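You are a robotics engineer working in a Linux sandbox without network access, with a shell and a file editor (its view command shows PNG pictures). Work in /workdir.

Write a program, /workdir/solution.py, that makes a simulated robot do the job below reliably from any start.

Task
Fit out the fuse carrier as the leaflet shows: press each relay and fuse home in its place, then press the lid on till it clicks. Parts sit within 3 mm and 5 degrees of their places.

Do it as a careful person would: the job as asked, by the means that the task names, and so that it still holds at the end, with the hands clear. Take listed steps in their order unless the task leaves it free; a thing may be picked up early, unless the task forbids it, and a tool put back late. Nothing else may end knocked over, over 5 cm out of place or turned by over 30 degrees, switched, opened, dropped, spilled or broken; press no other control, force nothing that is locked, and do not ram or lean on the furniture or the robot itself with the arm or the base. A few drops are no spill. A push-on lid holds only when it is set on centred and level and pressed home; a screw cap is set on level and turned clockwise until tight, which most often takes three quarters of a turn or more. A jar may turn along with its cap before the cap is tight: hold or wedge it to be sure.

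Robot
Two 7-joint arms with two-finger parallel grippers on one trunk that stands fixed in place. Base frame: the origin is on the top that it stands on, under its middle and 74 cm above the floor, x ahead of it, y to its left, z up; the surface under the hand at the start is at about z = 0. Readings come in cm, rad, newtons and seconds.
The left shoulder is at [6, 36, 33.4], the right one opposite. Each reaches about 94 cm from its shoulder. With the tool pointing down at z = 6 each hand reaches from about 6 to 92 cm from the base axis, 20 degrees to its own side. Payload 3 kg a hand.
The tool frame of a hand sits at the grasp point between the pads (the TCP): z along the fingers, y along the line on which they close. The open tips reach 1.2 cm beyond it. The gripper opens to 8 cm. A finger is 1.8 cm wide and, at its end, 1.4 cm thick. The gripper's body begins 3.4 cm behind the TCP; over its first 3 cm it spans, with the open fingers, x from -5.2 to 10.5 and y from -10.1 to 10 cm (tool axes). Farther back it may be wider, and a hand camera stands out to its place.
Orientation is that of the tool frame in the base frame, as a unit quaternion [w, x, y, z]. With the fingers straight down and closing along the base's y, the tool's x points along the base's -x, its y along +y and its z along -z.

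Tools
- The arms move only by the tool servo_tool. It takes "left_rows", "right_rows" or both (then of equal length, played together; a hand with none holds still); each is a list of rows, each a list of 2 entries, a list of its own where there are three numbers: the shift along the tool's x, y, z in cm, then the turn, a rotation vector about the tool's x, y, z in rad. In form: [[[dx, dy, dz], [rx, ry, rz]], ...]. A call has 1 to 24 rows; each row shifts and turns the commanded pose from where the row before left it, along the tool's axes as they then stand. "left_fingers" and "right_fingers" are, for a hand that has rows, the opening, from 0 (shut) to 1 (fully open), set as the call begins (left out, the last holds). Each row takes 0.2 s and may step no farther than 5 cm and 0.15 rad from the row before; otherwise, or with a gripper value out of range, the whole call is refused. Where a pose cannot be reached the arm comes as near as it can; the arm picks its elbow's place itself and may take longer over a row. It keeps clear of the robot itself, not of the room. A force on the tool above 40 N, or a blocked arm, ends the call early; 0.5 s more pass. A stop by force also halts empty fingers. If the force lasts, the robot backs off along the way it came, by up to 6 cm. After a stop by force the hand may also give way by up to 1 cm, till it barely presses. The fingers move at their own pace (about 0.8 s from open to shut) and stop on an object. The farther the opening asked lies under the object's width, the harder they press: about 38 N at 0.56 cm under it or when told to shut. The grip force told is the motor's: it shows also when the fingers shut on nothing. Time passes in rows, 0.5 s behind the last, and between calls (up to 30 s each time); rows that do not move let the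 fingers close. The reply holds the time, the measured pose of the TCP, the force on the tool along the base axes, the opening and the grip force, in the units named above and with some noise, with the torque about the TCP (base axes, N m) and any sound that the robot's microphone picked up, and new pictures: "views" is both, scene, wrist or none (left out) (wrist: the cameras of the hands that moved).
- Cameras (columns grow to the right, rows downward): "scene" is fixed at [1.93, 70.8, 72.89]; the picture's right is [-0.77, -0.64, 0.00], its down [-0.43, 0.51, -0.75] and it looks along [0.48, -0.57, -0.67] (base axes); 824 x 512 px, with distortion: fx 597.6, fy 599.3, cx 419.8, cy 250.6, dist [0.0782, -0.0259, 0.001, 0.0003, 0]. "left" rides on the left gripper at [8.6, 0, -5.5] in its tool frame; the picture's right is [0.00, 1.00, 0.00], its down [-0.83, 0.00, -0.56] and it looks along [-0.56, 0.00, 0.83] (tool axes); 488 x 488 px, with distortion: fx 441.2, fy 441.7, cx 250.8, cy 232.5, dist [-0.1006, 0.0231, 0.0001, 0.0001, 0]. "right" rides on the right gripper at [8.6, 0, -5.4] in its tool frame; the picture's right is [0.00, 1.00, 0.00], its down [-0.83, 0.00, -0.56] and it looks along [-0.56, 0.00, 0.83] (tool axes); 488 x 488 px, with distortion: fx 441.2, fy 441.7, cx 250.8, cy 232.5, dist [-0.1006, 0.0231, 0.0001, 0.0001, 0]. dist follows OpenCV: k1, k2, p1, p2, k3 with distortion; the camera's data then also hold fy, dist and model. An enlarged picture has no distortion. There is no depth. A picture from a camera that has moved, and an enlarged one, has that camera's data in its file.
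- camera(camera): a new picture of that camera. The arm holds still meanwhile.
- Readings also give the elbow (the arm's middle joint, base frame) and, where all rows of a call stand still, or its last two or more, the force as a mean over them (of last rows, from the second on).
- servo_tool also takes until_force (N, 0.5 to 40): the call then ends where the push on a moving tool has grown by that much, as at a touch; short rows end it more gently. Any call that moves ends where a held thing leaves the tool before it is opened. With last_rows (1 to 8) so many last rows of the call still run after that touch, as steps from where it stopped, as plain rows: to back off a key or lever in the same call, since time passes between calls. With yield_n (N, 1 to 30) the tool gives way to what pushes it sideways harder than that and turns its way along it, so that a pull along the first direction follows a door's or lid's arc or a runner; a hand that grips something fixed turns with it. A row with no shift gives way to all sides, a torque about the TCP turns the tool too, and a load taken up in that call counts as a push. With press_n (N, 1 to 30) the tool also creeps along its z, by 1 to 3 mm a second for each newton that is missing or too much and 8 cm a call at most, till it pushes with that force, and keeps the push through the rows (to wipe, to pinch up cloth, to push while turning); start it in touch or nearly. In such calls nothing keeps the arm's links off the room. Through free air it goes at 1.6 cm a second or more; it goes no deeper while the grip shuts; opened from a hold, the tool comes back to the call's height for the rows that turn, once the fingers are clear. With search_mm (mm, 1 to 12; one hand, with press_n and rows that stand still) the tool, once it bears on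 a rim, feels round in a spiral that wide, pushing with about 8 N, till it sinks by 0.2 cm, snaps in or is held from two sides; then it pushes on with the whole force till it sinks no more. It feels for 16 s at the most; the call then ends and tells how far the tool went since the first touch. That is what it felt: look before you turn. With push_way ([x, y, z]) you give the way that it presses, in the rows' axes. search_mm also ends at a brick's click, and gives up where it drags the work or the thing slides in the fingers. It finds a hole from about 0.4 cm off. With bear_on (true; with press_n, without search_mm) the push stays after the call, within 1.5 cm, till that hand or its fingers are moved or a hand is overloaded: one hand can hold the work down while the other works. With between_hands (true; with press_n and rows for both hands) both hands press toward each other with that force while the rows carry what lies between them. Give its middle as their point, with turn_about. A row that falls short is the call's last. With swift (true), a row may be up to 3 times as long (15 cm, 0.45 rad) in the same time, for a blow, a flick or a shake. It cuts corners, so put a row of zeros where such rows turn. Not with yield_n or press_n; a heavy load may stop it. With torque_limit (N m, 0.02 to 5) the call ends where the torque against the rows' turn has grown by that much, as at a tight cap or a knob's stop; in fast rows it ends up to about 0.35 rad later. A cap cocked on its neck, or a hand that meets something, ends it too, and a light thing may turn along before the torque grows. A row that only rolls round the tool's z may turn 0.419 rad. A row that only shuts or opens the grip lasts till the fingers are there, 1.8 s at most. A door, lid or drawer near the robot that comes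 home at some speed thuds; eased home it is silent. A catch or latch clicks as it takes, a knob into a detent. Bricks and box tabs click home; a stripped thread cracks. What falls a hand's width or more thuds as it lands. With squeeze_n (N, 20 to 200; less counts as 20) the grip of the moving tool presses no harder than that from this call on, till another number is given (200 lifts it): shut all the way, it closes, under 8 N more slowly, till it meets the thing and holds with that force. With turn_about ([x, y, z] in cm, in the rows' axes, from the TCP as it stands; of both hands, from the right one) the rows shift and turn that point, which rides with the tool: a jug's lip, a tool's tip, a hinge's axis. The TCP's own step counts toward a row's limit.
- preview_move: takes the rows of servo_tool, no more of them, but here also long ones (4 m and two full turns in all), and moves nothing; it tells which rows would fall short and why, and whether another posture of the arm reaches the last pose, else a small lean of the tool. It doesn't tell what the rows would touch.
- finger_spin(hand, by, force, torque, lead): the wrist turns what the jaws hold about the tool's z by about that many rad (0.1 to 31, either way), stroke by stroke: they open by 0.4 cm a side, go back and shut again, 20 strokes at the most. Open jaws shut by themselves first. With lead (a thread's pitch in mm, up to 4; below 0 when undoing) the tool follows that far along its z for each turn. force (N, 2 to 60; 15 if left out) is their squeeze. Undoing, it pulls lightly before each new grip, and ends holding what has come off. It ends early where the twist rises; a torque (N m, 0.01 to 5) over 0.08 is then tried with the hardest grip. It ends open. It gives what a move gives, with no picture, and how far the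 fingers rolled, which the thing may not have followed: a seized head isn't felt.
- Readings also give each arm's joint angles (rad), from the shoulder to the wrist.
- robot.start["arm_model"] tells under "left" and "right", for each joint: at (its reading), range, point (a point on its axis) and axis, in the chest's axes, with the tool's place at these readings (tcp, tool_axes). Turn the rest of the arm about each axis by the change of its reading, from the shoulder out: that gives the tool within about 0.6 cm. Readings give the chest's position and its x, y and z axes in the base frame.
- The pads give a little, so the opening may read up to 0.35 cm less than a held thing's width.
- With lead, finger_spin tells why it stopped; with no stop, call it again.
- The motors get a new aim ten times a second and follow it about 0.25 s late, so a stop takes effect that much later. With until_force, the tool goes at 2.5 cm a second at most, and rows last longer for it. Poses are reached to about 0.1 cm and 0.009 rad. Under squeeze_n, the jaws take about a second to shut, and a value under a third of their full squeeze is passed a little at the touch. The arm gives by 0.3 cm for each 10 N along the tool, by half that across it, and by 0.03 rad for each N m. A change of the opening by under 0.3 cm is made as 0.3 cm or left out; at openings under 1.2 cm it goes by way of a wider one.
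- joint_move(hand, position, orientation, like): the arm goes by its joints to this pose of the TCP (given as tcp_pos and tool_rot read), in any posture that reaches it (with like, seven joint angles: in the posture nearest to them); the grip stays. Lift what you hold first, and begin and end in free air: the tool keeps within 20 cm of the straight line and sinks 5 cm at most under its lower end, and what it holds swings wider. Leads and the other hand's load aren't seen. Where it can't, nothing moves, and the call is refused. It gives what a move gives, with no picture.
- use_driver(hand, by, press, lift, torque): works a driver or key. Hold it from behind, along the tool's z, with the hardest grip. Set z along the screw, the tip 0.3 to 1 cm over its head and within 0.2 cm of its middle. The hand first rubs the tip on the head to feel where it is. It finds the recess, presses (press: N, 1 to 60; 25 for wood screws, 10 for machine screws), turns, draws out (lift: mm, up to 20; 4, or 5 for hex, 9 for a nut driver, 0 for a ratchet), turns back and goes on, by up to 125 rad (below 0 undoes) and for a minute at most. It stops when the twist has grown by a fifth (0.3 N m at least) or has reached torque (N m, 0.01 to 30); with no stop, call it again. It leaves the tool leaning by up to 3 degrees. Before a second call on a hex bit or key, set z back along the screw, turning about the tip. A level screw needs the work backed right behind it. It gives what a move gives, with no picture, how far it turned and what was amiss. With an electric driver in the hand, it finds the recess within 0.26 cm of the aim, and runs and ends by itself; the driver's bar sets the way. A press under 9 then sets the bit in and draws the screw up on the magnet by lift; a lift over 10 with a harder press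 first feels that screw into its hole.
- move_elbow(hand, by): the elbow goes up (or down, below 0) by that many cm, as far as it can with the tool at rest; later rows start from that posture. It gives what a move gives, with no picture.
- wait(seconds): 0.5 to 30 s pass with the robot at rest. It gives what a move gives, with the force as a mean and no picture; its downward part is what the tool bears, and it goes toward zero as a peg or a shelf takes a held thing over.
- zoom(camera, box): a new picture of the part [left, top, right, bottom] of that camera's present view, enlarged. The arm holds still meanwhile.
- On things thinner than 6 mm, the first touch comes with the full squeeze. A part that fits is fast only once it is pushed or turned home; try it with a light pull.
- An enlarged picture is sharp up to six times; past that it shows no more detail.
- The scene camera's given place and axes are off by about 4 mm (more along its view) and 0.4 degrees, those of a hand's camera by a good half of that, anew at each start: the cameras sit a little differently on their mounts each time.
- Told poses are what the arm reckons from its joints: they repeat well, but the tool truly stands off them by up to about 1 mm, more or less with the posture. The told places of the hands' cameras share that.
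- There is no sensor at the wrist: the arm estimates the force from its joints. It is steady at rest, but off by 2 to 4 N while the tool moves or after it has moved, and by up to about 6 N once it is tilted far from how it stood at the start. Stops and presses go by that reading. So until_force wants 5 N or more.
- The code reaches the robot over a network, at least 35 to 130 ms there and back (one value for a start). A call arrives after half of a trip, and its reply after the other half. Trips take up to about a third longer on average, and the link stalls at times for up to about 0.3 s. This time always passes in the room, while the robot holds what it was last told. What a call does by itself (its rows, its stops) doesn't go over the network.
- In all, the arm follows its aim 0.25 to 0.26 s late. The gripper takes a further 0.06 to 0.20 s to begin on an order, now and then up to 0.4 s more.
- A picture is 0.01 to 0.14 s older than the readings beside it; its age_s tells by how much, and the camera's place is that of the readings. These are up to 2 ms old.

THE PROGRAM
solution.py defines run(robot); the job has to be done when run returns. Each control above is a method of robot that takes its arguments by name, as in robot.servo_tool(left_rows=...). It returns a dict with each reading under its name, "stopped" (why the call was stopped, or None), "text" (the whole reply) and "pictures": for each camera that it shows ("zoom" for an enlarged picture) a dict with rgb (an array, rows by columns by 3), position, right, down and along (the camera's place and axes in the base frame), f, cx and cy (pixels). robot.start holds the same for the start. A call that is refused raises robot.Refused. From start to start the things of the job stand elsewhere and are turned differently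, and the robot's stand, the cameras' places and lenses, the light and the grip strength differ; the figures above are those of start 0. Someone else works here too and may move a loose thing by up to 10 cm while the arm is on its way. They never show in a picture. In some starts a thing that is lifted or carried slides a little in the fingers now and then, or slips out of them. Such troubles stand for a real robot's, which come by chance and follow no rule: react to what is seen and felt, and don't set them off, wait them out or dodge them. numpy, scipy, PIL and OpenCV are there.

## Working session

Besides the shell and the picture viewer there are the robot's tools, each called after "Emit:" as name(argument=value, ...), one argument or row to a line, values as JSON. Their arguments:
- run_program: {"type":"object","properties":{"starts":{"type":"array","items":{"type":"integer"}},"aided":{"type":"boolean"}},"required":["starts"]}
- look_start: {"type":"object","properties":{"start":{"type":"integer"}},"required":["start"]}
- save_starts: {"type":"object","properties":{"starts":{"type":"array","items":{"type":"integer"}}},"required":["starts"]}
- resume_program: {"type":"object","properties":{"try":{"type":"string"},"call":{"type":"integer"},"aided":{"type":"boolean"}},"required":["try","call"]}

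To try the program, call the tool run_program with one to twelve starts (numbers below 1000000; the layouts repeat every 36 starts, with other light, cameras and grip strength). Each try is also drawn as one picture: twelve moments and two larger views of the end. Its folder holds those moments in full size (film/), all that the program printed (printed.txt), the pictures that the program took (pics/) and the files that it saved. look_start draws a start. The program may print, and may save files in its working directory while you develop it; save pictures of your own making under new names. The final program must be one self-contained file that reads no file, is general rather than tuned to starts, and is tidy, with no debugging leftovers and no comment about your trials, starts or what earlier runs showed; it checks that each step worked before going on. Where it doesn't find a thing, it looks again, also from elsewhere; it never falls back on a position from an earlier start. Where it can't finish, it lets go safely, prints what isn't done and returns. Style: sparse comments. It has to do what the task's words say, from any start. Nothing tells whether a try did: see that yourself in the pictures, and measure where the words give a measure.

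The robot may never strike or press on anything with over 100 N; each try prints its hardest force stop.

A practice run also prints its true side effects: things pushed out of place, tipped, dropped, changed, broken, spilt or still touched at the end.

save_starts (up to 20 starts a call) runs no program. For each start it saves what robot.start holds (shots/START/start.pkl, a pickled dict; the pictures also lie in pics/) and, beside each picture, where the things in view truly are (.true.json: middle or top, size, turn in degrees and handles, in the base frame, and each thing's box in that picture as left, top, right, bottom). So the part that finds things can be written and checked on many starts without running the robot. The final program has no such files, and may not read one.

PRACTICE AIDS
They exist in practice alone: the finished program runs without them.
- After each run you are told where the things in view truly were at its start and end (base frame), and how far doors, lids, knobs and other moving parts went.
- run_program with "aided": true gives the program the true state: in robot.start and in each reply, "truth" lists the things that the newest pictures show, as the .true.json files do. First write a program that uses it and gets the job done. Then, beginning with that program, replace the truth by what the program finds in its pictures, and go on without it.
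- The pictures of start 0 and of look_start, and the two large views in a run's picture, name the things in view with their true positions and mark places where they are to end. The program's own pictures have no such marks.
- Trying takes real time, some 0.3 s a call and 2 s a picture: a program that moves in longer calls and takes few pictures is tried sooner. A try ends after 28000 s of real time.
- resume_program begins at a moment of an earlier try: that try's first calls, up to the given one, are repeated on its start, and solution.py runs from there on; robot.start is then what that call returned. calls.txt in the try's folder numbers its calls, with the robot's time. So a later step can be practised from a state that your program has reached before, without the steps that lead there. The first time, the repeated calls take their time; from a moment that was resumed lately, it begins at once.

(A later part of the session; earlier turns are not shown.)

```bash
cd /workdir && cat src/a_math.py src/b_kin.py
```

```text
"""Fits out the fuse carrier: three relays, three fuses, then the lid. Lengths are in cm."""
import collections
import heapq
import itertools

import cv2
import numpy as np
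from scipy.optimize import least_squares
from scipy.sparse.csgraph import dijkstra
from scipy.spatial.transform import Rotation

X, Y, Z = np.eye(3)
BASE = np.eye(4)
HANDS = ('left', 'right')
OTHER = {'left': 'right', 'right': 'left'}
SIDE = {'left': 1.0, 'right': -1.0}


class Setback(Exception):
    """A step did not work out and may be tried again."""


class DeadEnd(Exception):
    """The job cannot be finished."""


# ---------------------------------------------------------------- poses

def unit(v):
    v = np.asarray(v, float)
    return v / np.linalg.norm(v, axis=-1, keepdims=True)


def largest(v):
    """The largest of the three coordinates; faster than a reduction."""
    return np.maximum(np.maximum(v[..., 0], v[..., 1]), v[..., 2])


def pose(p=(0, 0, 0), R=np.eye(3)):
    T = np.eye(4)
    T[:3, :3], T[:3, 3] = R, p
    return T


def shift(x=0.0, y=0.0, z=0.0):
    return pose((x, y, z))


def turn(axis, degrees):
    return pose(R=Rotation.from_rotvec(np.radians(degrees) * np.asarray(axis, float)).as_matrix())


def inv(T):
    return pose(-T[:3, :3].T @ T[:3, 3], T[:3, :3].T)


def apply(T, points):
    return np.asarray(points, float) @ T[:3, :3].T + T[:3, 3]


def moved(poses, points):
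    """The points as each of the poses places them."""
    return np.asarray(points, float) @ poses[:, :3, :3].swapaxes(1, 2) + poses[:, None, :3, 3]


def rotvec(T):
    return Rotation.from_matrix(T[..., :3, :3]).as_rotvec()


def nudged(T, d):
    """T shifted by d[:3] and turned by d[3:] along its own axes."""
    return T @ pose(d[:3], cv2.Rodrigues(np.asarray(d[3:6], float))[0])


def gap_between(A, B):
    """Distance in cm and angle in degrees between two poses."""
    D = inv(A) @ B
    return np.linalg.norm(D[:3, 3]), np.degrees(np.linalg.norm(rotvec(D)))


def heading(v):
    return np.degrees(np.arctan2(v[1], v[0]))


def flat(x, y, yaw=0.0, z=0.0):
    return shift(x, y, z) @ turn(Z, yaw)


def hand_down(p, yaw=0.0, pitch=0.0):
    """Fingers down; at yaw 0 the camera is on the robot's side, and a positive pitch raises it."""
    return pose(p) @ turn(Z, yaw) @ turn(Y, 180 + pitch)


# ---------------------------------------------------------------- arm kinematics

UPPER_ARM = np.array([8.25, 0, 31.6])
FOREARM = np.array([-8.25, 0, 38.4])
WRIST_TO_TCP = np.array([-8.8, 0, 20.7])
TIP = 1.21


def about(axis, angles):
    """Rotation matrices about the y or the z axis."""
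    R = np.zeros(np.shape(angles) + (3, 3))
    i, j, k = (2, 0, 1) if axis == 'y' else (0, 1, 2)
    R[..., i, i] = R[..., j, j] = np.cos(angles)
    R[..., j, i] = np.sin(angles)
    R[..., i, j] = -R[..., j, i]
    R[..., k, k] = 1
    return R


def hand_balls(gap):
    """The gripper as balls (x, y, z, radius with allowance) in its tool frame."""
    finger = [(0, 1.21), (0.7, 1.21), (1.4, 1.21), (1.4, 0.5), (0, 0.4), (1.4, -0.3), (1.9, -1.3), (2.4, -2.3)]
    balls = [(x, s * (gap / 2 + y), z, 0.0) for s in (-1, 1) for y, z in finger for x in (-0.9, -0.3, 0.3, 0.9)]
    balls += [(x, y, -4.2, 1.1) for x in (-1.3, 1.3) for y in np.linspace(-9.3, 9.3, 13)]
    balls += [(0, y, z, 2.7) for y in np.linspace(-7.9, 7.9, 7) for z in (-6.2, -8.4)]
    balls += [(-4.4, y, z, 1.3) for y in (-0.6, 0.6) for z in (-5.4, -7.4)]
    balls += [(8.7, y, -5.4, 2.1) for y in (-0.4, 0.4)] + [(6.2, 0, -7.5, 1.3), (4.2, 0, -9, 1.3)]
    balls += [(0, y, -11.5, 2.7) for y in (-6.5, 6.5)] + [(0, 0, z, 5.2) for z in (-13, -17, -21, -24)]
    return np.array(balls, float)


class Chain:
    """Closed-form kinematics of one arm, for many postures at once."""

    def __init__(self, start, hand):
        model = start['arm_model'][hand]
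        self.shoulder = np.add(model['point'][0], start['chest position'])
        self.low, self.high = np.array(model['range'], float).T
        self.sign = np.where(np.arange(7) % 2, 1.0, np.sign(model['axis'][0][2]))

    def links(self, q):
        """The rotation of each link, the elbow, the wrist and the tool pose."""
        angles = np.asarray(q, float).reshape(-1, 7) * self.sign
        R = list(itertools.accumulate((about('zy'[i % 2], angles[:, i]) for i in range(7)), np.matmul))
        elbow = self.shoulder + R[2] @ UPPER_ARM
        wrist = elbow + R[3] @ FOREARM
        T = np.tile(np.eye(4), (len(angles), 1, 1))
        T[:, :3, :3], T[:, :3, 3] = R[6], wrist + R[5] @ WRIST_TO_TCP
        return R, elbow, wrist, T

    def tool(self, q):
        return self.links(q)[3]

    def balls(self, q, hand):
        """Centres and radii of balls that cover the arm and, as given in the tool frame, its hand."""
        R, elbow, wrist, T = self.links(q)
        sets = [(R[2], self.shoulder[None], [(0, 0, 23, 7), (8.25, 5, 31.6, 7), (8.25, -5, 31.6, 7)]),
                (R[4], wrist, [(0, 0, -30, 7), (0, 0, -23, 7), (0, 5.5, -16, 5), (0, -5.5, -16, 5),
                               (0, 7.5, -8, 5), (0, -7.5, -8, 5), (0, 7.5, 0, 6), (0, -7.5, 0, 6)]),
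                (R[5], wrist, [(0, 0, 0, 6.5), (-4.4, 0, 0, 6)]),
                (R[6], T[:, :3, 3], hand)]
        centres = [np.asarray(b)[:, :3] @ turned.swapaxes(1, 2) + origin[:, None] for turned, origin, b in sets]
        return np.concatenate(centres, 1), np.concatenate([np.asarray(b)[:, 3] for _, _, b in sets])

    def strain(self, q):
        """Small for postures that are far from the joints' ends and keep the elbow up."""
        u = (2 * q - self.low - self.high) / (self.high - self.low)
        return (u ** 8 * [1, 1, 1, 0.7, 1.5, 1, 1]).sum(-1) + q ** 2 @ [0.03, 0, 0.2, 0, 0.12, 0, 0]

    def postures(self, T, spare=0.07):
        """All postures that reach the tool pose T, on a fine grid of the last joint."""
        q7 = np.arange(self.low[6] + spare, self.high[6] - spare, 0.02) * self.sign[6]
        R6 = T[:3, :3] @ about('z', -q7)
        v6 = np.einsum('nji,nj->ni', R6, self.shoulder - T[:3, 3] + R6 @ WRIST_TO_TCP)
        a, b = np.linalg.norm(UPPER_ARM), np.linalg.norm(FOREARM)
        found = []
        with np.errstate(invalid='ignore'):
            q4 = (np.arccos(((v6 ** 2).sum(1) - a * a - b * b) / (2 * a * b))
                  + np.arcsin(UPPER_ARM[0] / a) - np.arcsin(FOREARM[0] / b))
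            v4 = -(about('y', -q4) @ UPPER_ARM + FOREARM)
            swing = np.arccos(v4[:, 2] / np.hypot(v6[:, 0], v6[:, 2]))
            for q6 in (side * swing - np.arctan2(v6[:, 0], v6[:, 2]) for side in (1, -1)):
                u = np.einsum('nij,nj->ni', about('y', q6), v6) * np.sign(v4[:, :1])
                q5 = -np.arctan2(u[:, 1], u[:, 0])
                R3 = R6 @ about('y', -q6) @ about('z', -q5) @ about('y', -q4)
                for s in (1, -1):
                    q1 = np.arctan2(s * R3[:, 1, 2], s * R3[:, 0, 2])
                    q3 = np.arctan2(s * R3[:, 2, 1], -s * R3[:, 2, 0])
                    found.append(np.c_[q1, s * np.arccos(R3[:, 2, 2]), q3, q4, q5, q6, q7])
            q = (np.concatenate(found) * self.sign - self.low) % (2 * np.pi) + self.low
            return q[((q > self.low + spare) & (q < self.high - spare)).all(1)]

    def follow(self, poses, q):
        """Postures that lead on from q through the poses, or None where the arm would have to flip."""
        track = []
        for T in poses:
            options = self.postures(T, 0.05)
            if not len(options):
                return None
            jump = np.abs(options - q) @ [0.4, 1, 0.4, 1, 0.7, 1, 0.7]
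            best = np.argmin(jump + 0.3 * self.strain(options))
            if jump[best] > 1.0:
                return None
            q = options[best]
            track.append(q)
        return np.array(track)


# ---------------------------------------------------------------- obstacles

def block(T, low, high, radius=0.0):
    """A box between two corners in the frame T, grown by a radius."""
    low, high = np.asarray(low, float), np.asarray(high, float)
    return inv(T @ pose((low + high) / 2)), np.abs(high - low) / 2, radius


def hand_solids(T, gap):
    """The gripper as boxes: finger ends, finger stems, body, the box on its back, camera, stalk and wrist."""
    half = gap / 2
    return ([block(T, (-0.9, s * half, -0.55), (0.9, s * (half + 1.4), 1.21)) for s in (-1, 1)]
            + [block(T, (-1.05, s * (half + 0.75), -3.4), (1.05, s * (half + 2.4), -0.55)) for s in (-1, 1)]
            + [block(T, (-1.6, -9.3, -12), (1.6, 9.3, -4.3), 0.9), block(T, (-5.2, -1.4, -8.2), (0, 1.4, -4.6)),
               block(T, (7.2, -1.7, -7.0), (10.2, 1.7, -3.7), 0.3), block(T, (0, -0.8, -9.8), (7.5, 0.8, -6.3)),
               block(T, (0, 0, -24), (0, 0, -13), 5.2)])


def distance(points, solid):
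    T, half, radius = solid
    d = np.abs(apply(T, points)) - half
    return np.sqrt(np.maximum(d, 0) ** 2 @ np.ones(3)) + np.minimum(largest(d), 0) - radius


def clearances(centres, radii, solids):
    """The least gap between each set of balls and each solid; gaps over 5 cm count as 5."""
    gaps = np.full((len(centres), len(solids)), 5.0)
    middle = centres.mean(0)
    reach = np.linalg.norm(centres - middle, axis=2).max(0) + radii + 5
    for i, solid in enumerate(solids):
        close = distance(middle, solid) < reach
        if close.any():
            gaps[:, i] = np.minimum((distance(centres[:, close], solid) - radii[close]).min(1), 5)
    return gaps


def clearance(centres, radii, solids):
    return clearances(centres, radii, solids).min(1, initial=5.0)


def hand_clearance(poses, balls, solids):
    poses = np.asarray(poses)
    return clearance(moved(poses.reshape(-1, 4, 4), balls[:, :3]), balls[:, 3], solids).reshape(poses.shape[:-2])
```

```bash
cd /workdir && cat src/j_job.py
```

```text
# ---------------------------------------------------------------- the job

LID_GRIP = 1.55
PATIENCE = 4000


class Job(Planner):
    """Picks, hands over and presses in each part, then closes the lid."""

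    def __init__(self, robot):
        super().__init__(robot)
        self.exits = {}
        self.width = 0.0
        self.lid_home, self.closed = None, False

    # ------------------------------------------------------------ holding

    def hold(self, hand, grasp, points):
        """Notes that the hand holds a thing at that pose in its tool frame, whose outline the points give."""
        self.holder, self.grasp = hand, grasp
        self.load = {other: np.zeros((0, 4)) for other in HANDS}
        if hand:
            self.load[hand] = np.c_[apply(grasp, points), np.full(len(points), 0.3)]

    def let_go(self, gap):
        hand = self.holder
        self.hold(None, None, ())
        self.fingers(hand, gap)

    def held_pose(self):
        return self.tool(self.holder) @ self.grasp

    def check_grip(self, name, width):
        """Notices when the thing has left the fingers."""
        if self.gap(self.holder) < 0.45 * width:
            self.hold(None, None, ())
            raise Setback(f'the {name} has slipped out')

    def measure_held(self, part):
        """Looks how the part sits between the fingers; tells whether it could be made out."""
        hand = self.holder
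        self.call('wait', seconds=0.5)
        self.check_grip(part.name, self.width)
        part.leads = [self.held_pose()[:3, 3] * [1, 1, 0] + Z]
        view = self.look(hand, apply(self.held_pose(), 0.5 * part.middle), 3.0)
        grasp, rating = part.in_hand(view, self.tool(hand), self.grasp)
        report('held', self, part, view, self.tool(hand) @ grasp, rating)  #DBG
        if rating > 0.35:
            self.hold(hand, grasp, part.corners)
        return rating > 0.35

    def way_out(self, hand, way, point):
        """Notes that the hand has to go along that way, till level with the point, before it travels."""
        self.exits[hand] = way, way @ point

    def back_out(self):
        """Draws the hands out from among things: the way they came in, or else on a clear slant."""
        for hand in list(self.exits):
            way, level = self.exits.pop(hand)
            for lean in [0 * X] + [0.7 * turn(Z, angle)[:3, 0] for angle in (0, 45, -45, 90, -90, 135, -135, 180)]:
                T, slant = self.tool(hand), way + lean - way * (way @ lean)
                goal = pose(slant * max(level - way @ T[:3, 3], 0)) @ T
                poses = steps_between(T, goal, 1)
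                gaps = hand_clearance([T] + poses, self.hand(hand), self.solids(hand)[1:])
                if lean.any() and not (gaps.min() > min(gaps[0], 0.3) - 0.05 and self.arm_fits(hand, poses) and self.can_reach(hand, goal)):
                    continue
                try:
                    self.glide(hand, goal)
                    break
                except Setback as setback:
                    print(f'Trying again: {setback}')

    def approach(self, hand, above, goal, skip=(), way=None):
        try:
            self.travel(hand, above, way or steps_between(above, goal, 3), skip)
        except Setback:
            self.failures.append((hand, goal))
            raise

    def go_down(self, hand, goal, newtons=10):
        """A guarded straight move in among things; tells whether it arrived."""
        start = self.tool(hand)[:3, 3]
        if hand not in self.exits:
            self.way_out(hand, unit(start - goal[:3, 3]), start)
        if not (self.arm_fits(hand, steps_between(self.tool(hand), goal, 2)) and self.can_reach(hand, goal)):
            self.failures.append((hand, goal))
            raise Setback(f'the {hand} arm cannot get there')
        self.line(hand, goal, step=1.5, until_force=newtons)
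        return gap_between(self.tool(hand), goal)[0] < 0.35

    def grip(self, hand, width, opening, name, slack=0.22):
        """Shuts the fingers on a thing of that width."""
        if not -0.38 < self.fingers(hand, 0) - width < slack:
            self.fingers(hand, opening)
            raise Setback(f'the {hand} hand did not close squarely on the {name}')

    # ------------------------------------------------------------ loose parts

    def close_in(self, part, plan, planner):
        """Brings a hand over the loose part, then looks and plans again till the plan holds; returns that plan."""
        for _ in range(3):
            if plan is None:
                raise Setback(f'the {part.name} cannot be reached')
            hand = plan.hand
            self.park(OTHER[hand])
            self.fingers(hand, plan.opening)
            self.approach(hand, plan.back, plan.goal, [part.name], way_of(plan))
            self.look_again(hand, part)
            plan = planner(part, [hand]) or planner(part)
            if (plan and plan.hand == hand and np.less(gap_between(self.tool(hand), plan.back), (3.5, 25)).all()
                    and self.arm_fits(hand, steps_between(self.tool(hand), plan.back, 3) + way_of(plan))):
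                self.glide(hand, plan.back, gap=plan.opening)
                self.failures.append((hand, plan.goal))
                return plan
        self.failures += [(plan.hand, plan.goal)] if plan else []
        raise Setback(f'found no steady way to the {part.name}')

    def pick_up(self, part):
        """Takes the loose part, or drags it into the open where it cannot be taken."""
        pick = self.plan_pick(part)
        drag = self.plan_drag(part) if pick is None or pick.cost > 8 else None
        if drag and (pick is None or drag.cost + 2.5 < pick.cost):
            return self.drag(part, self.close_in(part, drag, self.plan_drag))
        pick = self.close_in(part, pick, self.plan_pick)
        hand = pick.hand
        if not self.go_down(hand, pick.goal):
            raise Setback(f'the fingers met something on the way to the {part.name}')
        grasp = part.squared(inv(self.tool(hand)) @ part.pose)
        self.grip(hand, pick.width, pick.opening, part.name, 0.55)
        self.hold(hand, grasp, part.corners)
        self.width = pick.width
        self.note(part, None, part.leads)
        self.things[part.name] = []

    def look_again(self, hand, part):
        """Measures the part once more from close by, together with the earlier view."""
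        view = self.look(hand, part.leads[0], 3.3, skip=[part.name])
        before = part.pose
        if part.shape.score(view, before[None])[1][0] < 2.5:
            return
        T, rating = part.settle([view], before, near(before, 0.4, 5))
        report('again', self, part, view, T, rating)  #DBG
        if rating < LIKELY - 0.1 or gap_between(before @ pose(part.middle), T @ pose(part.middle))[0] > 0.8:
            raise Setback(f'the {part.name} is not where it was')
        if part.room(T, self.supports()) > 0.6 and abs(apply(T, part.corners)[:, 2].min()) < 0.5:
            T, rating = part.settle([view], T, part.lying(part.levelled(T)), pins=0)
        else:
            both = part.settle([view, part.view], T, near(T, 0.5, 15))[0]
            T, rating = part.settle([view], both, near(both, 0.3, 2), pins=0)
        report('again2', self, part, view, T, rating)  #DBG
        self.note(part, T)

    def drag(self, part, plan):
        """Slides the part along the bench under the shut fingertips."""
        hand, goal = plan.hand, plan.goal
        self.go_down(hand, pose((plan.back - goal)[:3, 3] / 14) @ goal)
        self.press(hand, 6, 5)
        if not -0.7 < self.tool(hand)[2, 3] - goal[2, 3] < 0.45:
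            raise Setback(f'the fingers did not land on the {part.name}')
        end = pose(plan.move) @ self.tool(hand)
        if not (self.arm_fits(hand, steps_between(self.tool(hand), end, 2)) and self.can_reach(hand, end)):
            raise Setback(f'the {hand} arm cannot drag the {part.name} that way')
        self.way_out(hand, Z, plan.back[:3, 3])
        self.note(part, None, [part.leads[0] + plan.move, part.leads[0]])
        self.line(hand, end, step=0.33, until_force=14, **self.pushing(hand, 6))

    def put_down(self, part):
        """Lays the held part on a free patch of the bench."""
        hand = self.holder
        goal = self.plan_put_down(hand, part)
        if goal is None:
            raise Setback(f'found no room to lay the {part.name} down')
        self.park(OTHER[hand])
        self.approach(hand, shift(z=7) @ goal, goal)
        self.check_grip(part.name, self.width)
        self.go_down(hand, goal, 7)
        self.note(part, None, [apply(self.held_pose(), part.middle)])
        self.let_go(self.gap(hand) + 1.5)

    # ------------------------------------------------------------ from hand to hand

    def hand_over(self, part, taker):
        """The other hand takes the part from above its top."""
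        giver, hand = self.holder, OTHER[self.holder]
        meeting, posture = self.plan_meeting(giver, part, taker)
        if meeting is None:
            return self.put_down(part)
        self.failures.append((giver, meeting @ inv(self.grasp)))
        self.travel(giver, meeting @ inv(self.grasp), like=posture)
        self.measure_held(part)
        for _ in range(3):
            taker = self.takeover(giver, part, inv(self.grasp), self.width, {})
            if taker is None:
                return self.put_down(part)
            goal = self.held_pose() @ taker.pose
            self.fingers(hand, taker.opening)
            self.approach(hand, goal @ shift(z=-7), goal)
            self.call('wait', seconds=0.5)
            self.check_grip(part.name, self.width)
            view = self.look(hand, apply(self.held_pose(), part.middle), 3.0)
            grasp, rating = part.in_hand(view, self.tool(giver), self.grasp, 0.2)
            report('offer', self, part, view, self.tool(giver) @ grasp, rating)  #DBG
            if rating < 0.35:
                raise Setback(f'the {hand} camera cannot make out the {part.name}')
            if np.less(gap_between(grasp, self.grasp), (0.35, 4)).all():
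                break
            self.hold(giver, part.squared(grasp), part.corners)
        else:
            raise Setback(f'the {part.name} does not keep still')
        T = self.tool(giver) @ grasp
        self.glide(hand, T @ taker.pose @ shift(z=-6))
        if not self.go_down(hand, T @ taker.pose):
            raise Setback(f'the {hand} hand met something on the way to the {part.name}')
        self.grip(hand, taker.width, taker.opening, part.name)
        self.failures.pop()
        self.let_go(self.width + 1.4)
        self.hold(hand, part.squared(inv(self.tool(hand)) @ T), part.corners)
        self.width, self.exits = taker.width, {}
        return self.way_out(giver, -self.tool(giver)[:3, 2], apply(self.tool(giver), -7 * Z))

    # ------------------------------------------------------------ into the carrier

    def read_carrier(self, hand):
        """Measures the carrier anew with this hand's camera; returns the view."""
        view = self.look(hand, skip=['carrier'])
        if self.holder == hand:
            view.screens += self.held.solids(self.held_pose())
        T = CARRIER_WORDS.match(view, self.carrier, 0.6, 0.06, (0,))[1]
        T, count = CARRIER_WORDS.read(view, T, near(self.carrier, (0.3, 0.3, 0.12), (0.25, 0.25, 0.6)))
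        print('   carrier', hand, count, T[:3, 3], np.degrees(rotvec(T)))  #DBG
        if count >= 2 and gap_between(T, self.carrier)[0] < 0.8:
            self.note_carrier(T)
        return view

    def insert(self, part):
        """Sets the held part into its socket, presses it in and lets go."""
        hand = self.holder
        self.park(OTHER[hand])
        goal = self.socket(part) @ inv(self.grasp)
        self.approach(hand, shift(z=4.8) @ goal, goal)
        if not self.measure_held(part):
            raise Setback(f'the {part.name} cannot be made out in the hand')
        self.read_carrier(hand)
        if self.seating_cost(hand, part, inv(self.grasp), self.width) is None:
            raise Setback(f'the {part.name} has slid in the fingers')
        seat = self.socket(part)
        goal = seat @ inv(self.grasp)
        self.way_out(hand, Z, goal[:3, 3] + 4.8 * Z)
        self.glide(hand, shift(z=4.3) @ goal)
        if not self.can_reach(hand, goal):
            self.failures.append((hand, goal))
            raise Setback(f'the {hand} arm cannot reach the socket')
        self.creep(hand, shift(z=part.pins + 0.3) @ goal)
        heard = self.press(hand, 8, 8)
        if self.held_pose()[2, 3] - seat[2, 3] > 0.8:
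            heard += self.press(hand, 10, 4, search_mm=5)
        self.check_grip(part.name, self.width)
        if not -0.3 < self.held_pose()[2, 3] - seat[2, 3] < 0.8:
            print(f'Trying again: the {part.name} did not find its socket')
            self.failures.append((hand, goal))
            self.back_out()
            self.measure_held(part)
            return self.put_down(part)
        heard += self.bear_down(hand, goal[2, 3])
        if 'snap' not in heard:
            heard += self.press(hand, 28, 6)
        self.note(part, seat)
        self.let_go(self.gap(hand) + 0.4)
        self.back_out()
        part.seated = self.looks_socketed(hand, part) and 'snap' in heard

    def press_home(self, part):
        """Presses on the top of the socketed part with shut fingers, and checks by feel and by sight that it is home."""
        hand, goal = self.plan_push(apply(self.socket(part), (0, 0, part.height + TIP)))
        self.park(OTHER[hand])
        self.fingers(hand, 0)
        self.approach(hand, shift(z=5) @ goal, goal, [part.name])
        if not self.looks_socketed(hand, part):
            raise Setback(f'the {part.name} is not in its socket')
        goal[:2, 3] = apply(part.pose, part.height * Z)[:2]
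        self.way_out(hand, Z, goal[:3, 3] + 5 * Z)
        self.creep(hand, shift(z=1.1) @ goal)
        self.bear_down(hand, goal[2, 3], 32)
        proud = self.tool(hand)[2, 3] - goal[2, 3]
        print('   proud', round(proud, 2))  #DBG
        self.back_out()
        part.seated = self.looks_socketed(hand, part) and abs(proud) < 0.27

    def looks_socketed(self, hand, part):
        view = self.look(hand, apply(self.socket(part), part.middle), 3.0, skip=[part.name])
        T, rating = part.in_socket(view, self.socket(part))
        report('seated', self, part, view, T, rating)  #DBG
        self.note(part, T if rating > 0.35 else None, [T[:3, 3]])
        return self.socketed(part)

    def pass_on(self, part):
        """Takes the held part a step on: into its socket, into the other hand, or back onto the bench."""
        self.measure_held(part)
        if self.gap(self.holder) > self.width + 0.22:
            return self.put_down(part)
        if self.seating_cost(self.holder, part, inv(self.grasp), self.width) is not None:
            return self.insert(part)
        taker = self.takeover(self.holder, part, inv(self.grasp), self.width, {})
        return self.hand_over(part, taker) if taker else self.put_down(part)

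    def fit(self, part):
        """Works on the part till it is home."""
        self.failures, self.held, misses, pushes = [], part, 0, 0
        for _ in range(48):
            try:
                self.back_out()
                snapshot(self)  #DBG
                if part.seated or self.state['time_s'] > PATIENCE:
                    break
                if self.holder and misses > 7:
                    self.set_down()
                elif self.holder and misses > 3:
                    self.put_down(part)
                elif self.holder:
                    self.pass_on(part)
                else:
                    misses = 0
                    if pushes > 2 or not self.socketed(part):
                        self.find(part)
                    if pushes < 3 and self.socketed(part):
                        pushes += 1
                        self.press_home(part)
                    else:
                        pushes = 0
                        self.pick_up(part)
            except Setback as setback:
                print(f'Trying again: {setback}')
                misses += 1
        if not part.seated:
            raise DeadEnd(f'the {part.name} could not be fitted')

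    # ------------------------------------------------------------ the lid

    def plan_lid(self):
        """The hand, its pose in the lid's frame, and where the lid belongs in the carrier's frame."""
        best = np.inf, None
        for hand, side, way, pitch in itertools.product(HANDS, (90, 270), (0, 180), (0, -15, 15, 30)):
            grip = hand_down((0, 0, LID_GRIP + 0.015 * abs(pitch)), side, pitch)
            home = flat(0, 0, way, LID_TOP - LID_SKIRT)
            cost = 0.06 * abs(pitch) + 0.005 * gap_between(self.lid, self.carrier @ home)[1]
            for goal in (self.lid @ grip, self.carrier @ home @ grip):
                gap = hand_clearance(np.array([shift(z=z) @ goal for z in (0, 3, 7)]), hand_balls(3), self.scenery(['lid'])).min()
                strain = self.strain(hand, shift(z=7) @ goal, goal, 3, ['lid']) if gap > 0.5 else None
                cost += np.inf if strain is None else strain + crowding(0.5 * gap) + self.shyness(hand, goal)
            best = min(best, (cost, (hand, grip, home)), key=lambda choice: choice[0])
        if best[1] is None:
            raise Setback('the lid cannot be reached')
        return best[1]

    def check_parts(self, hand, above):
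        """Looks from above whether all parts are still home, and measures the carrier with this arm."""
        self.park(OTHER[hand])
        self.fingers(hand, 0)
        self.travel(hand, above)
        self.call('wait', seconds=0.5)
        view = self.read_carrier(hand)
        for part in self.parts:
            view.screens = self.screens(hand, view, [part.name, 'carrier'])
            score, area = part.shape.score(view, self.socket(part)[None])
            print('   still', part.name, score, area)  #DBG
            if area > 1.5 and score < 0.3 * area:
                part.seated = self.looks_socketed(hand, part)
        return all(part.seated for part in self.parts)

    def take_lid(self):
        """Lifts the lid by its handle, once all parts are seen to be home."""
        if not self.find_lid():
            raise DeadEnd('the lid was not found')
        hand, grip, self.lid_home = self.plan_lid()
        if not self.check_parts(hand, shift(z=9) @ self.carrier @ self.lid_home @ grip):
            return
        self.fingers(hand, 3)
        self.approach(hand, shift(z=8) @ self.lid @ grip, self.lid @ grip, ['lid'])
        self.call('wait', seconds=0.5)
        if not self.read_lid(self.look(hand, skip=['lid'])):
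            raise Setback('the lid is not where it was')
        goal = self.lid @ grip
        self.glide(hand, shift(z=7) @ goal)
        self.failures.append((hand, goal))
        if not self.go_down(hand, goal):
            raise Setback('the fingers met something on the way to the lid')
        self.grip(hand, 1.22, 3, 'handle of the lid')
        outline = [(x, y, z) for x in (-5.5, 0, 5.5) for y in np.linspace(-7.9, 7.9, 5) for z in (-LID_TOP, -2, 0)]
        self.hold(hand, inv(self.tool(hand)) @ self.lid, outline)
        self.width, self.things['lid'] = 1.22, []

    def put_lid_back(self):
        hand, goal = self.holder, self.lid @ inv(self.grasp)
        self.approach(hand, shift(z=7) @ goal, goal)
        self.go_down(hand, goal, 7)
        self.note_lid(self.lid)
        self.let_go(3)

    def measure_lid(self):
        """Looks how the lid hangs in the fingers."""
        hand = self.holder
        self.call('wait', seconds=0.5)
        self.check_grip('lid', self.width)
        view, T = self.look(hand), self.held_pose()
        view.screens = hand_solids(self.tool(hand), self.gap(hand))[:4]
        T = LID_WORDS.match(view, T, 1.0, 0.06, (0,))[1]
        T, count = LID_WORDS.read(view, T, near(self.held_pose(), (0.1, 0.5, 0.2), (3, 0.7, 0.7)))
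        print('   lid held', count, (inv(self.held_pose()) @ T)[:3, 3], np.degrees(rotvec(inv(self.held_pose()) @ T)))  #DBG
        if count >= 2:
            self.grasp = inv(self.tool(hand)) @ T

    def press_lid(self):
        """Sets the held lid on the carrier and presses till it clicks."""
        hand, home = self.holder, self.carrier @ self.lid_home
        goal = home @ inv(self.grasp)
        self.approach(hand, shift(z=6.5) @ goal, goal)
        self.measure_lid()
        goal = home @ inv(self.grasp)
        self.way_out(hand, Z, goal[:3, 3] + 6.5 * Z)
        self.creep(hand, shift(z=5) @ goal)
        self.go_down(hand, shift(z=LID_SKIRT + 0.3) @ goal)
        self.creep(hand, shift(z=LID_SKIRT + 0.3) @ goal)
        heard = self.press(hand, 8, 8)
        if self.tool(hand)[2, 3] - goal[2, 3] > 0.6:
            heard += self.press(hand, 10, 4, search_mm=6)
        if self.tool(hand)[2, 3] - goal[2, 3] > 0.6:
            raise Setback('the lid did not go down over the carrier')
        heard += self.bear_down(hand, goal[2, 3])
        if 'snap' not in heard:
            heard += self.press(hand, 30, 8)
        if 'snap' not in heard:
            raise Setback('the lid did not click')
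        self.closed = True
        self.let_go(3)
        self.note_lid(home)

    def close(self):
        """Fits whatever part is not home, then works on the lid till it has clicked."""
        misses = 0
        for _ in range(16):
            for part in self.parts:
                if not part.seated:
                    self.fit(part)
                    self.failures = []
            try:
                self.back_out()
                snapshot(self)  #DBG
                if self.closed:
                    return
                if self.holder and misses > 2:
                    self.put_lid_back()
                elif self.holder:
                    self.press_lid()
                else:
                    misses, self.held = 0, None
                    self.take_lid()
            except Setback as setback:
                print(f'Trying again: {setback}')
                misses += 1

    def finish(self):
        """Leaves both hands empty and clear."""
        steps = [self.back_out, self.unload, self.unload, self.set_down, self.back_out]
        for step in steps + [lambda hand=hand: self.park(hand) for hand in HANDS]:
            try:
                step()
            except Setback as setback:
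                print(setback)

    def unload(self):
        if self.holder and self.held:
            self.put_down(self.held)
        elif self.holder:
            self.put_lid_back()

    def set_down(self):
        """Lowers what is held till it touches, wherever that is, and lets go."""
        hand = self.holder
        if hand:
            T = self.tool(hand)
            self.way_out(hand, Z, T[:3, 3])
            self.line(hand, shift(z=-apply(T, self.load[hand][:, :3])[:, 2].min()) @ T, step=1.5, until_force=7)
            self.let_go(self.gap(hand) + 1.5)
            if self.held:
                self.note(self.held, None, [self.tool(hand)[:3, 3]])


def run(robot):
    job = Job(robot)
    try:
        job.survey()
        job.close()
    except (Setback, DeadEnd) as trouble:
        print(f'Giving up: {trouble}')
    job.finish()
    undone = [part.name for part in job.parts if not part.seated] + ([] if job.closed else ['lid'])
    print('Not fitted: ' + ', '.join(undone) if undone else 'All parts are home and the lid has clicked shut.')
```

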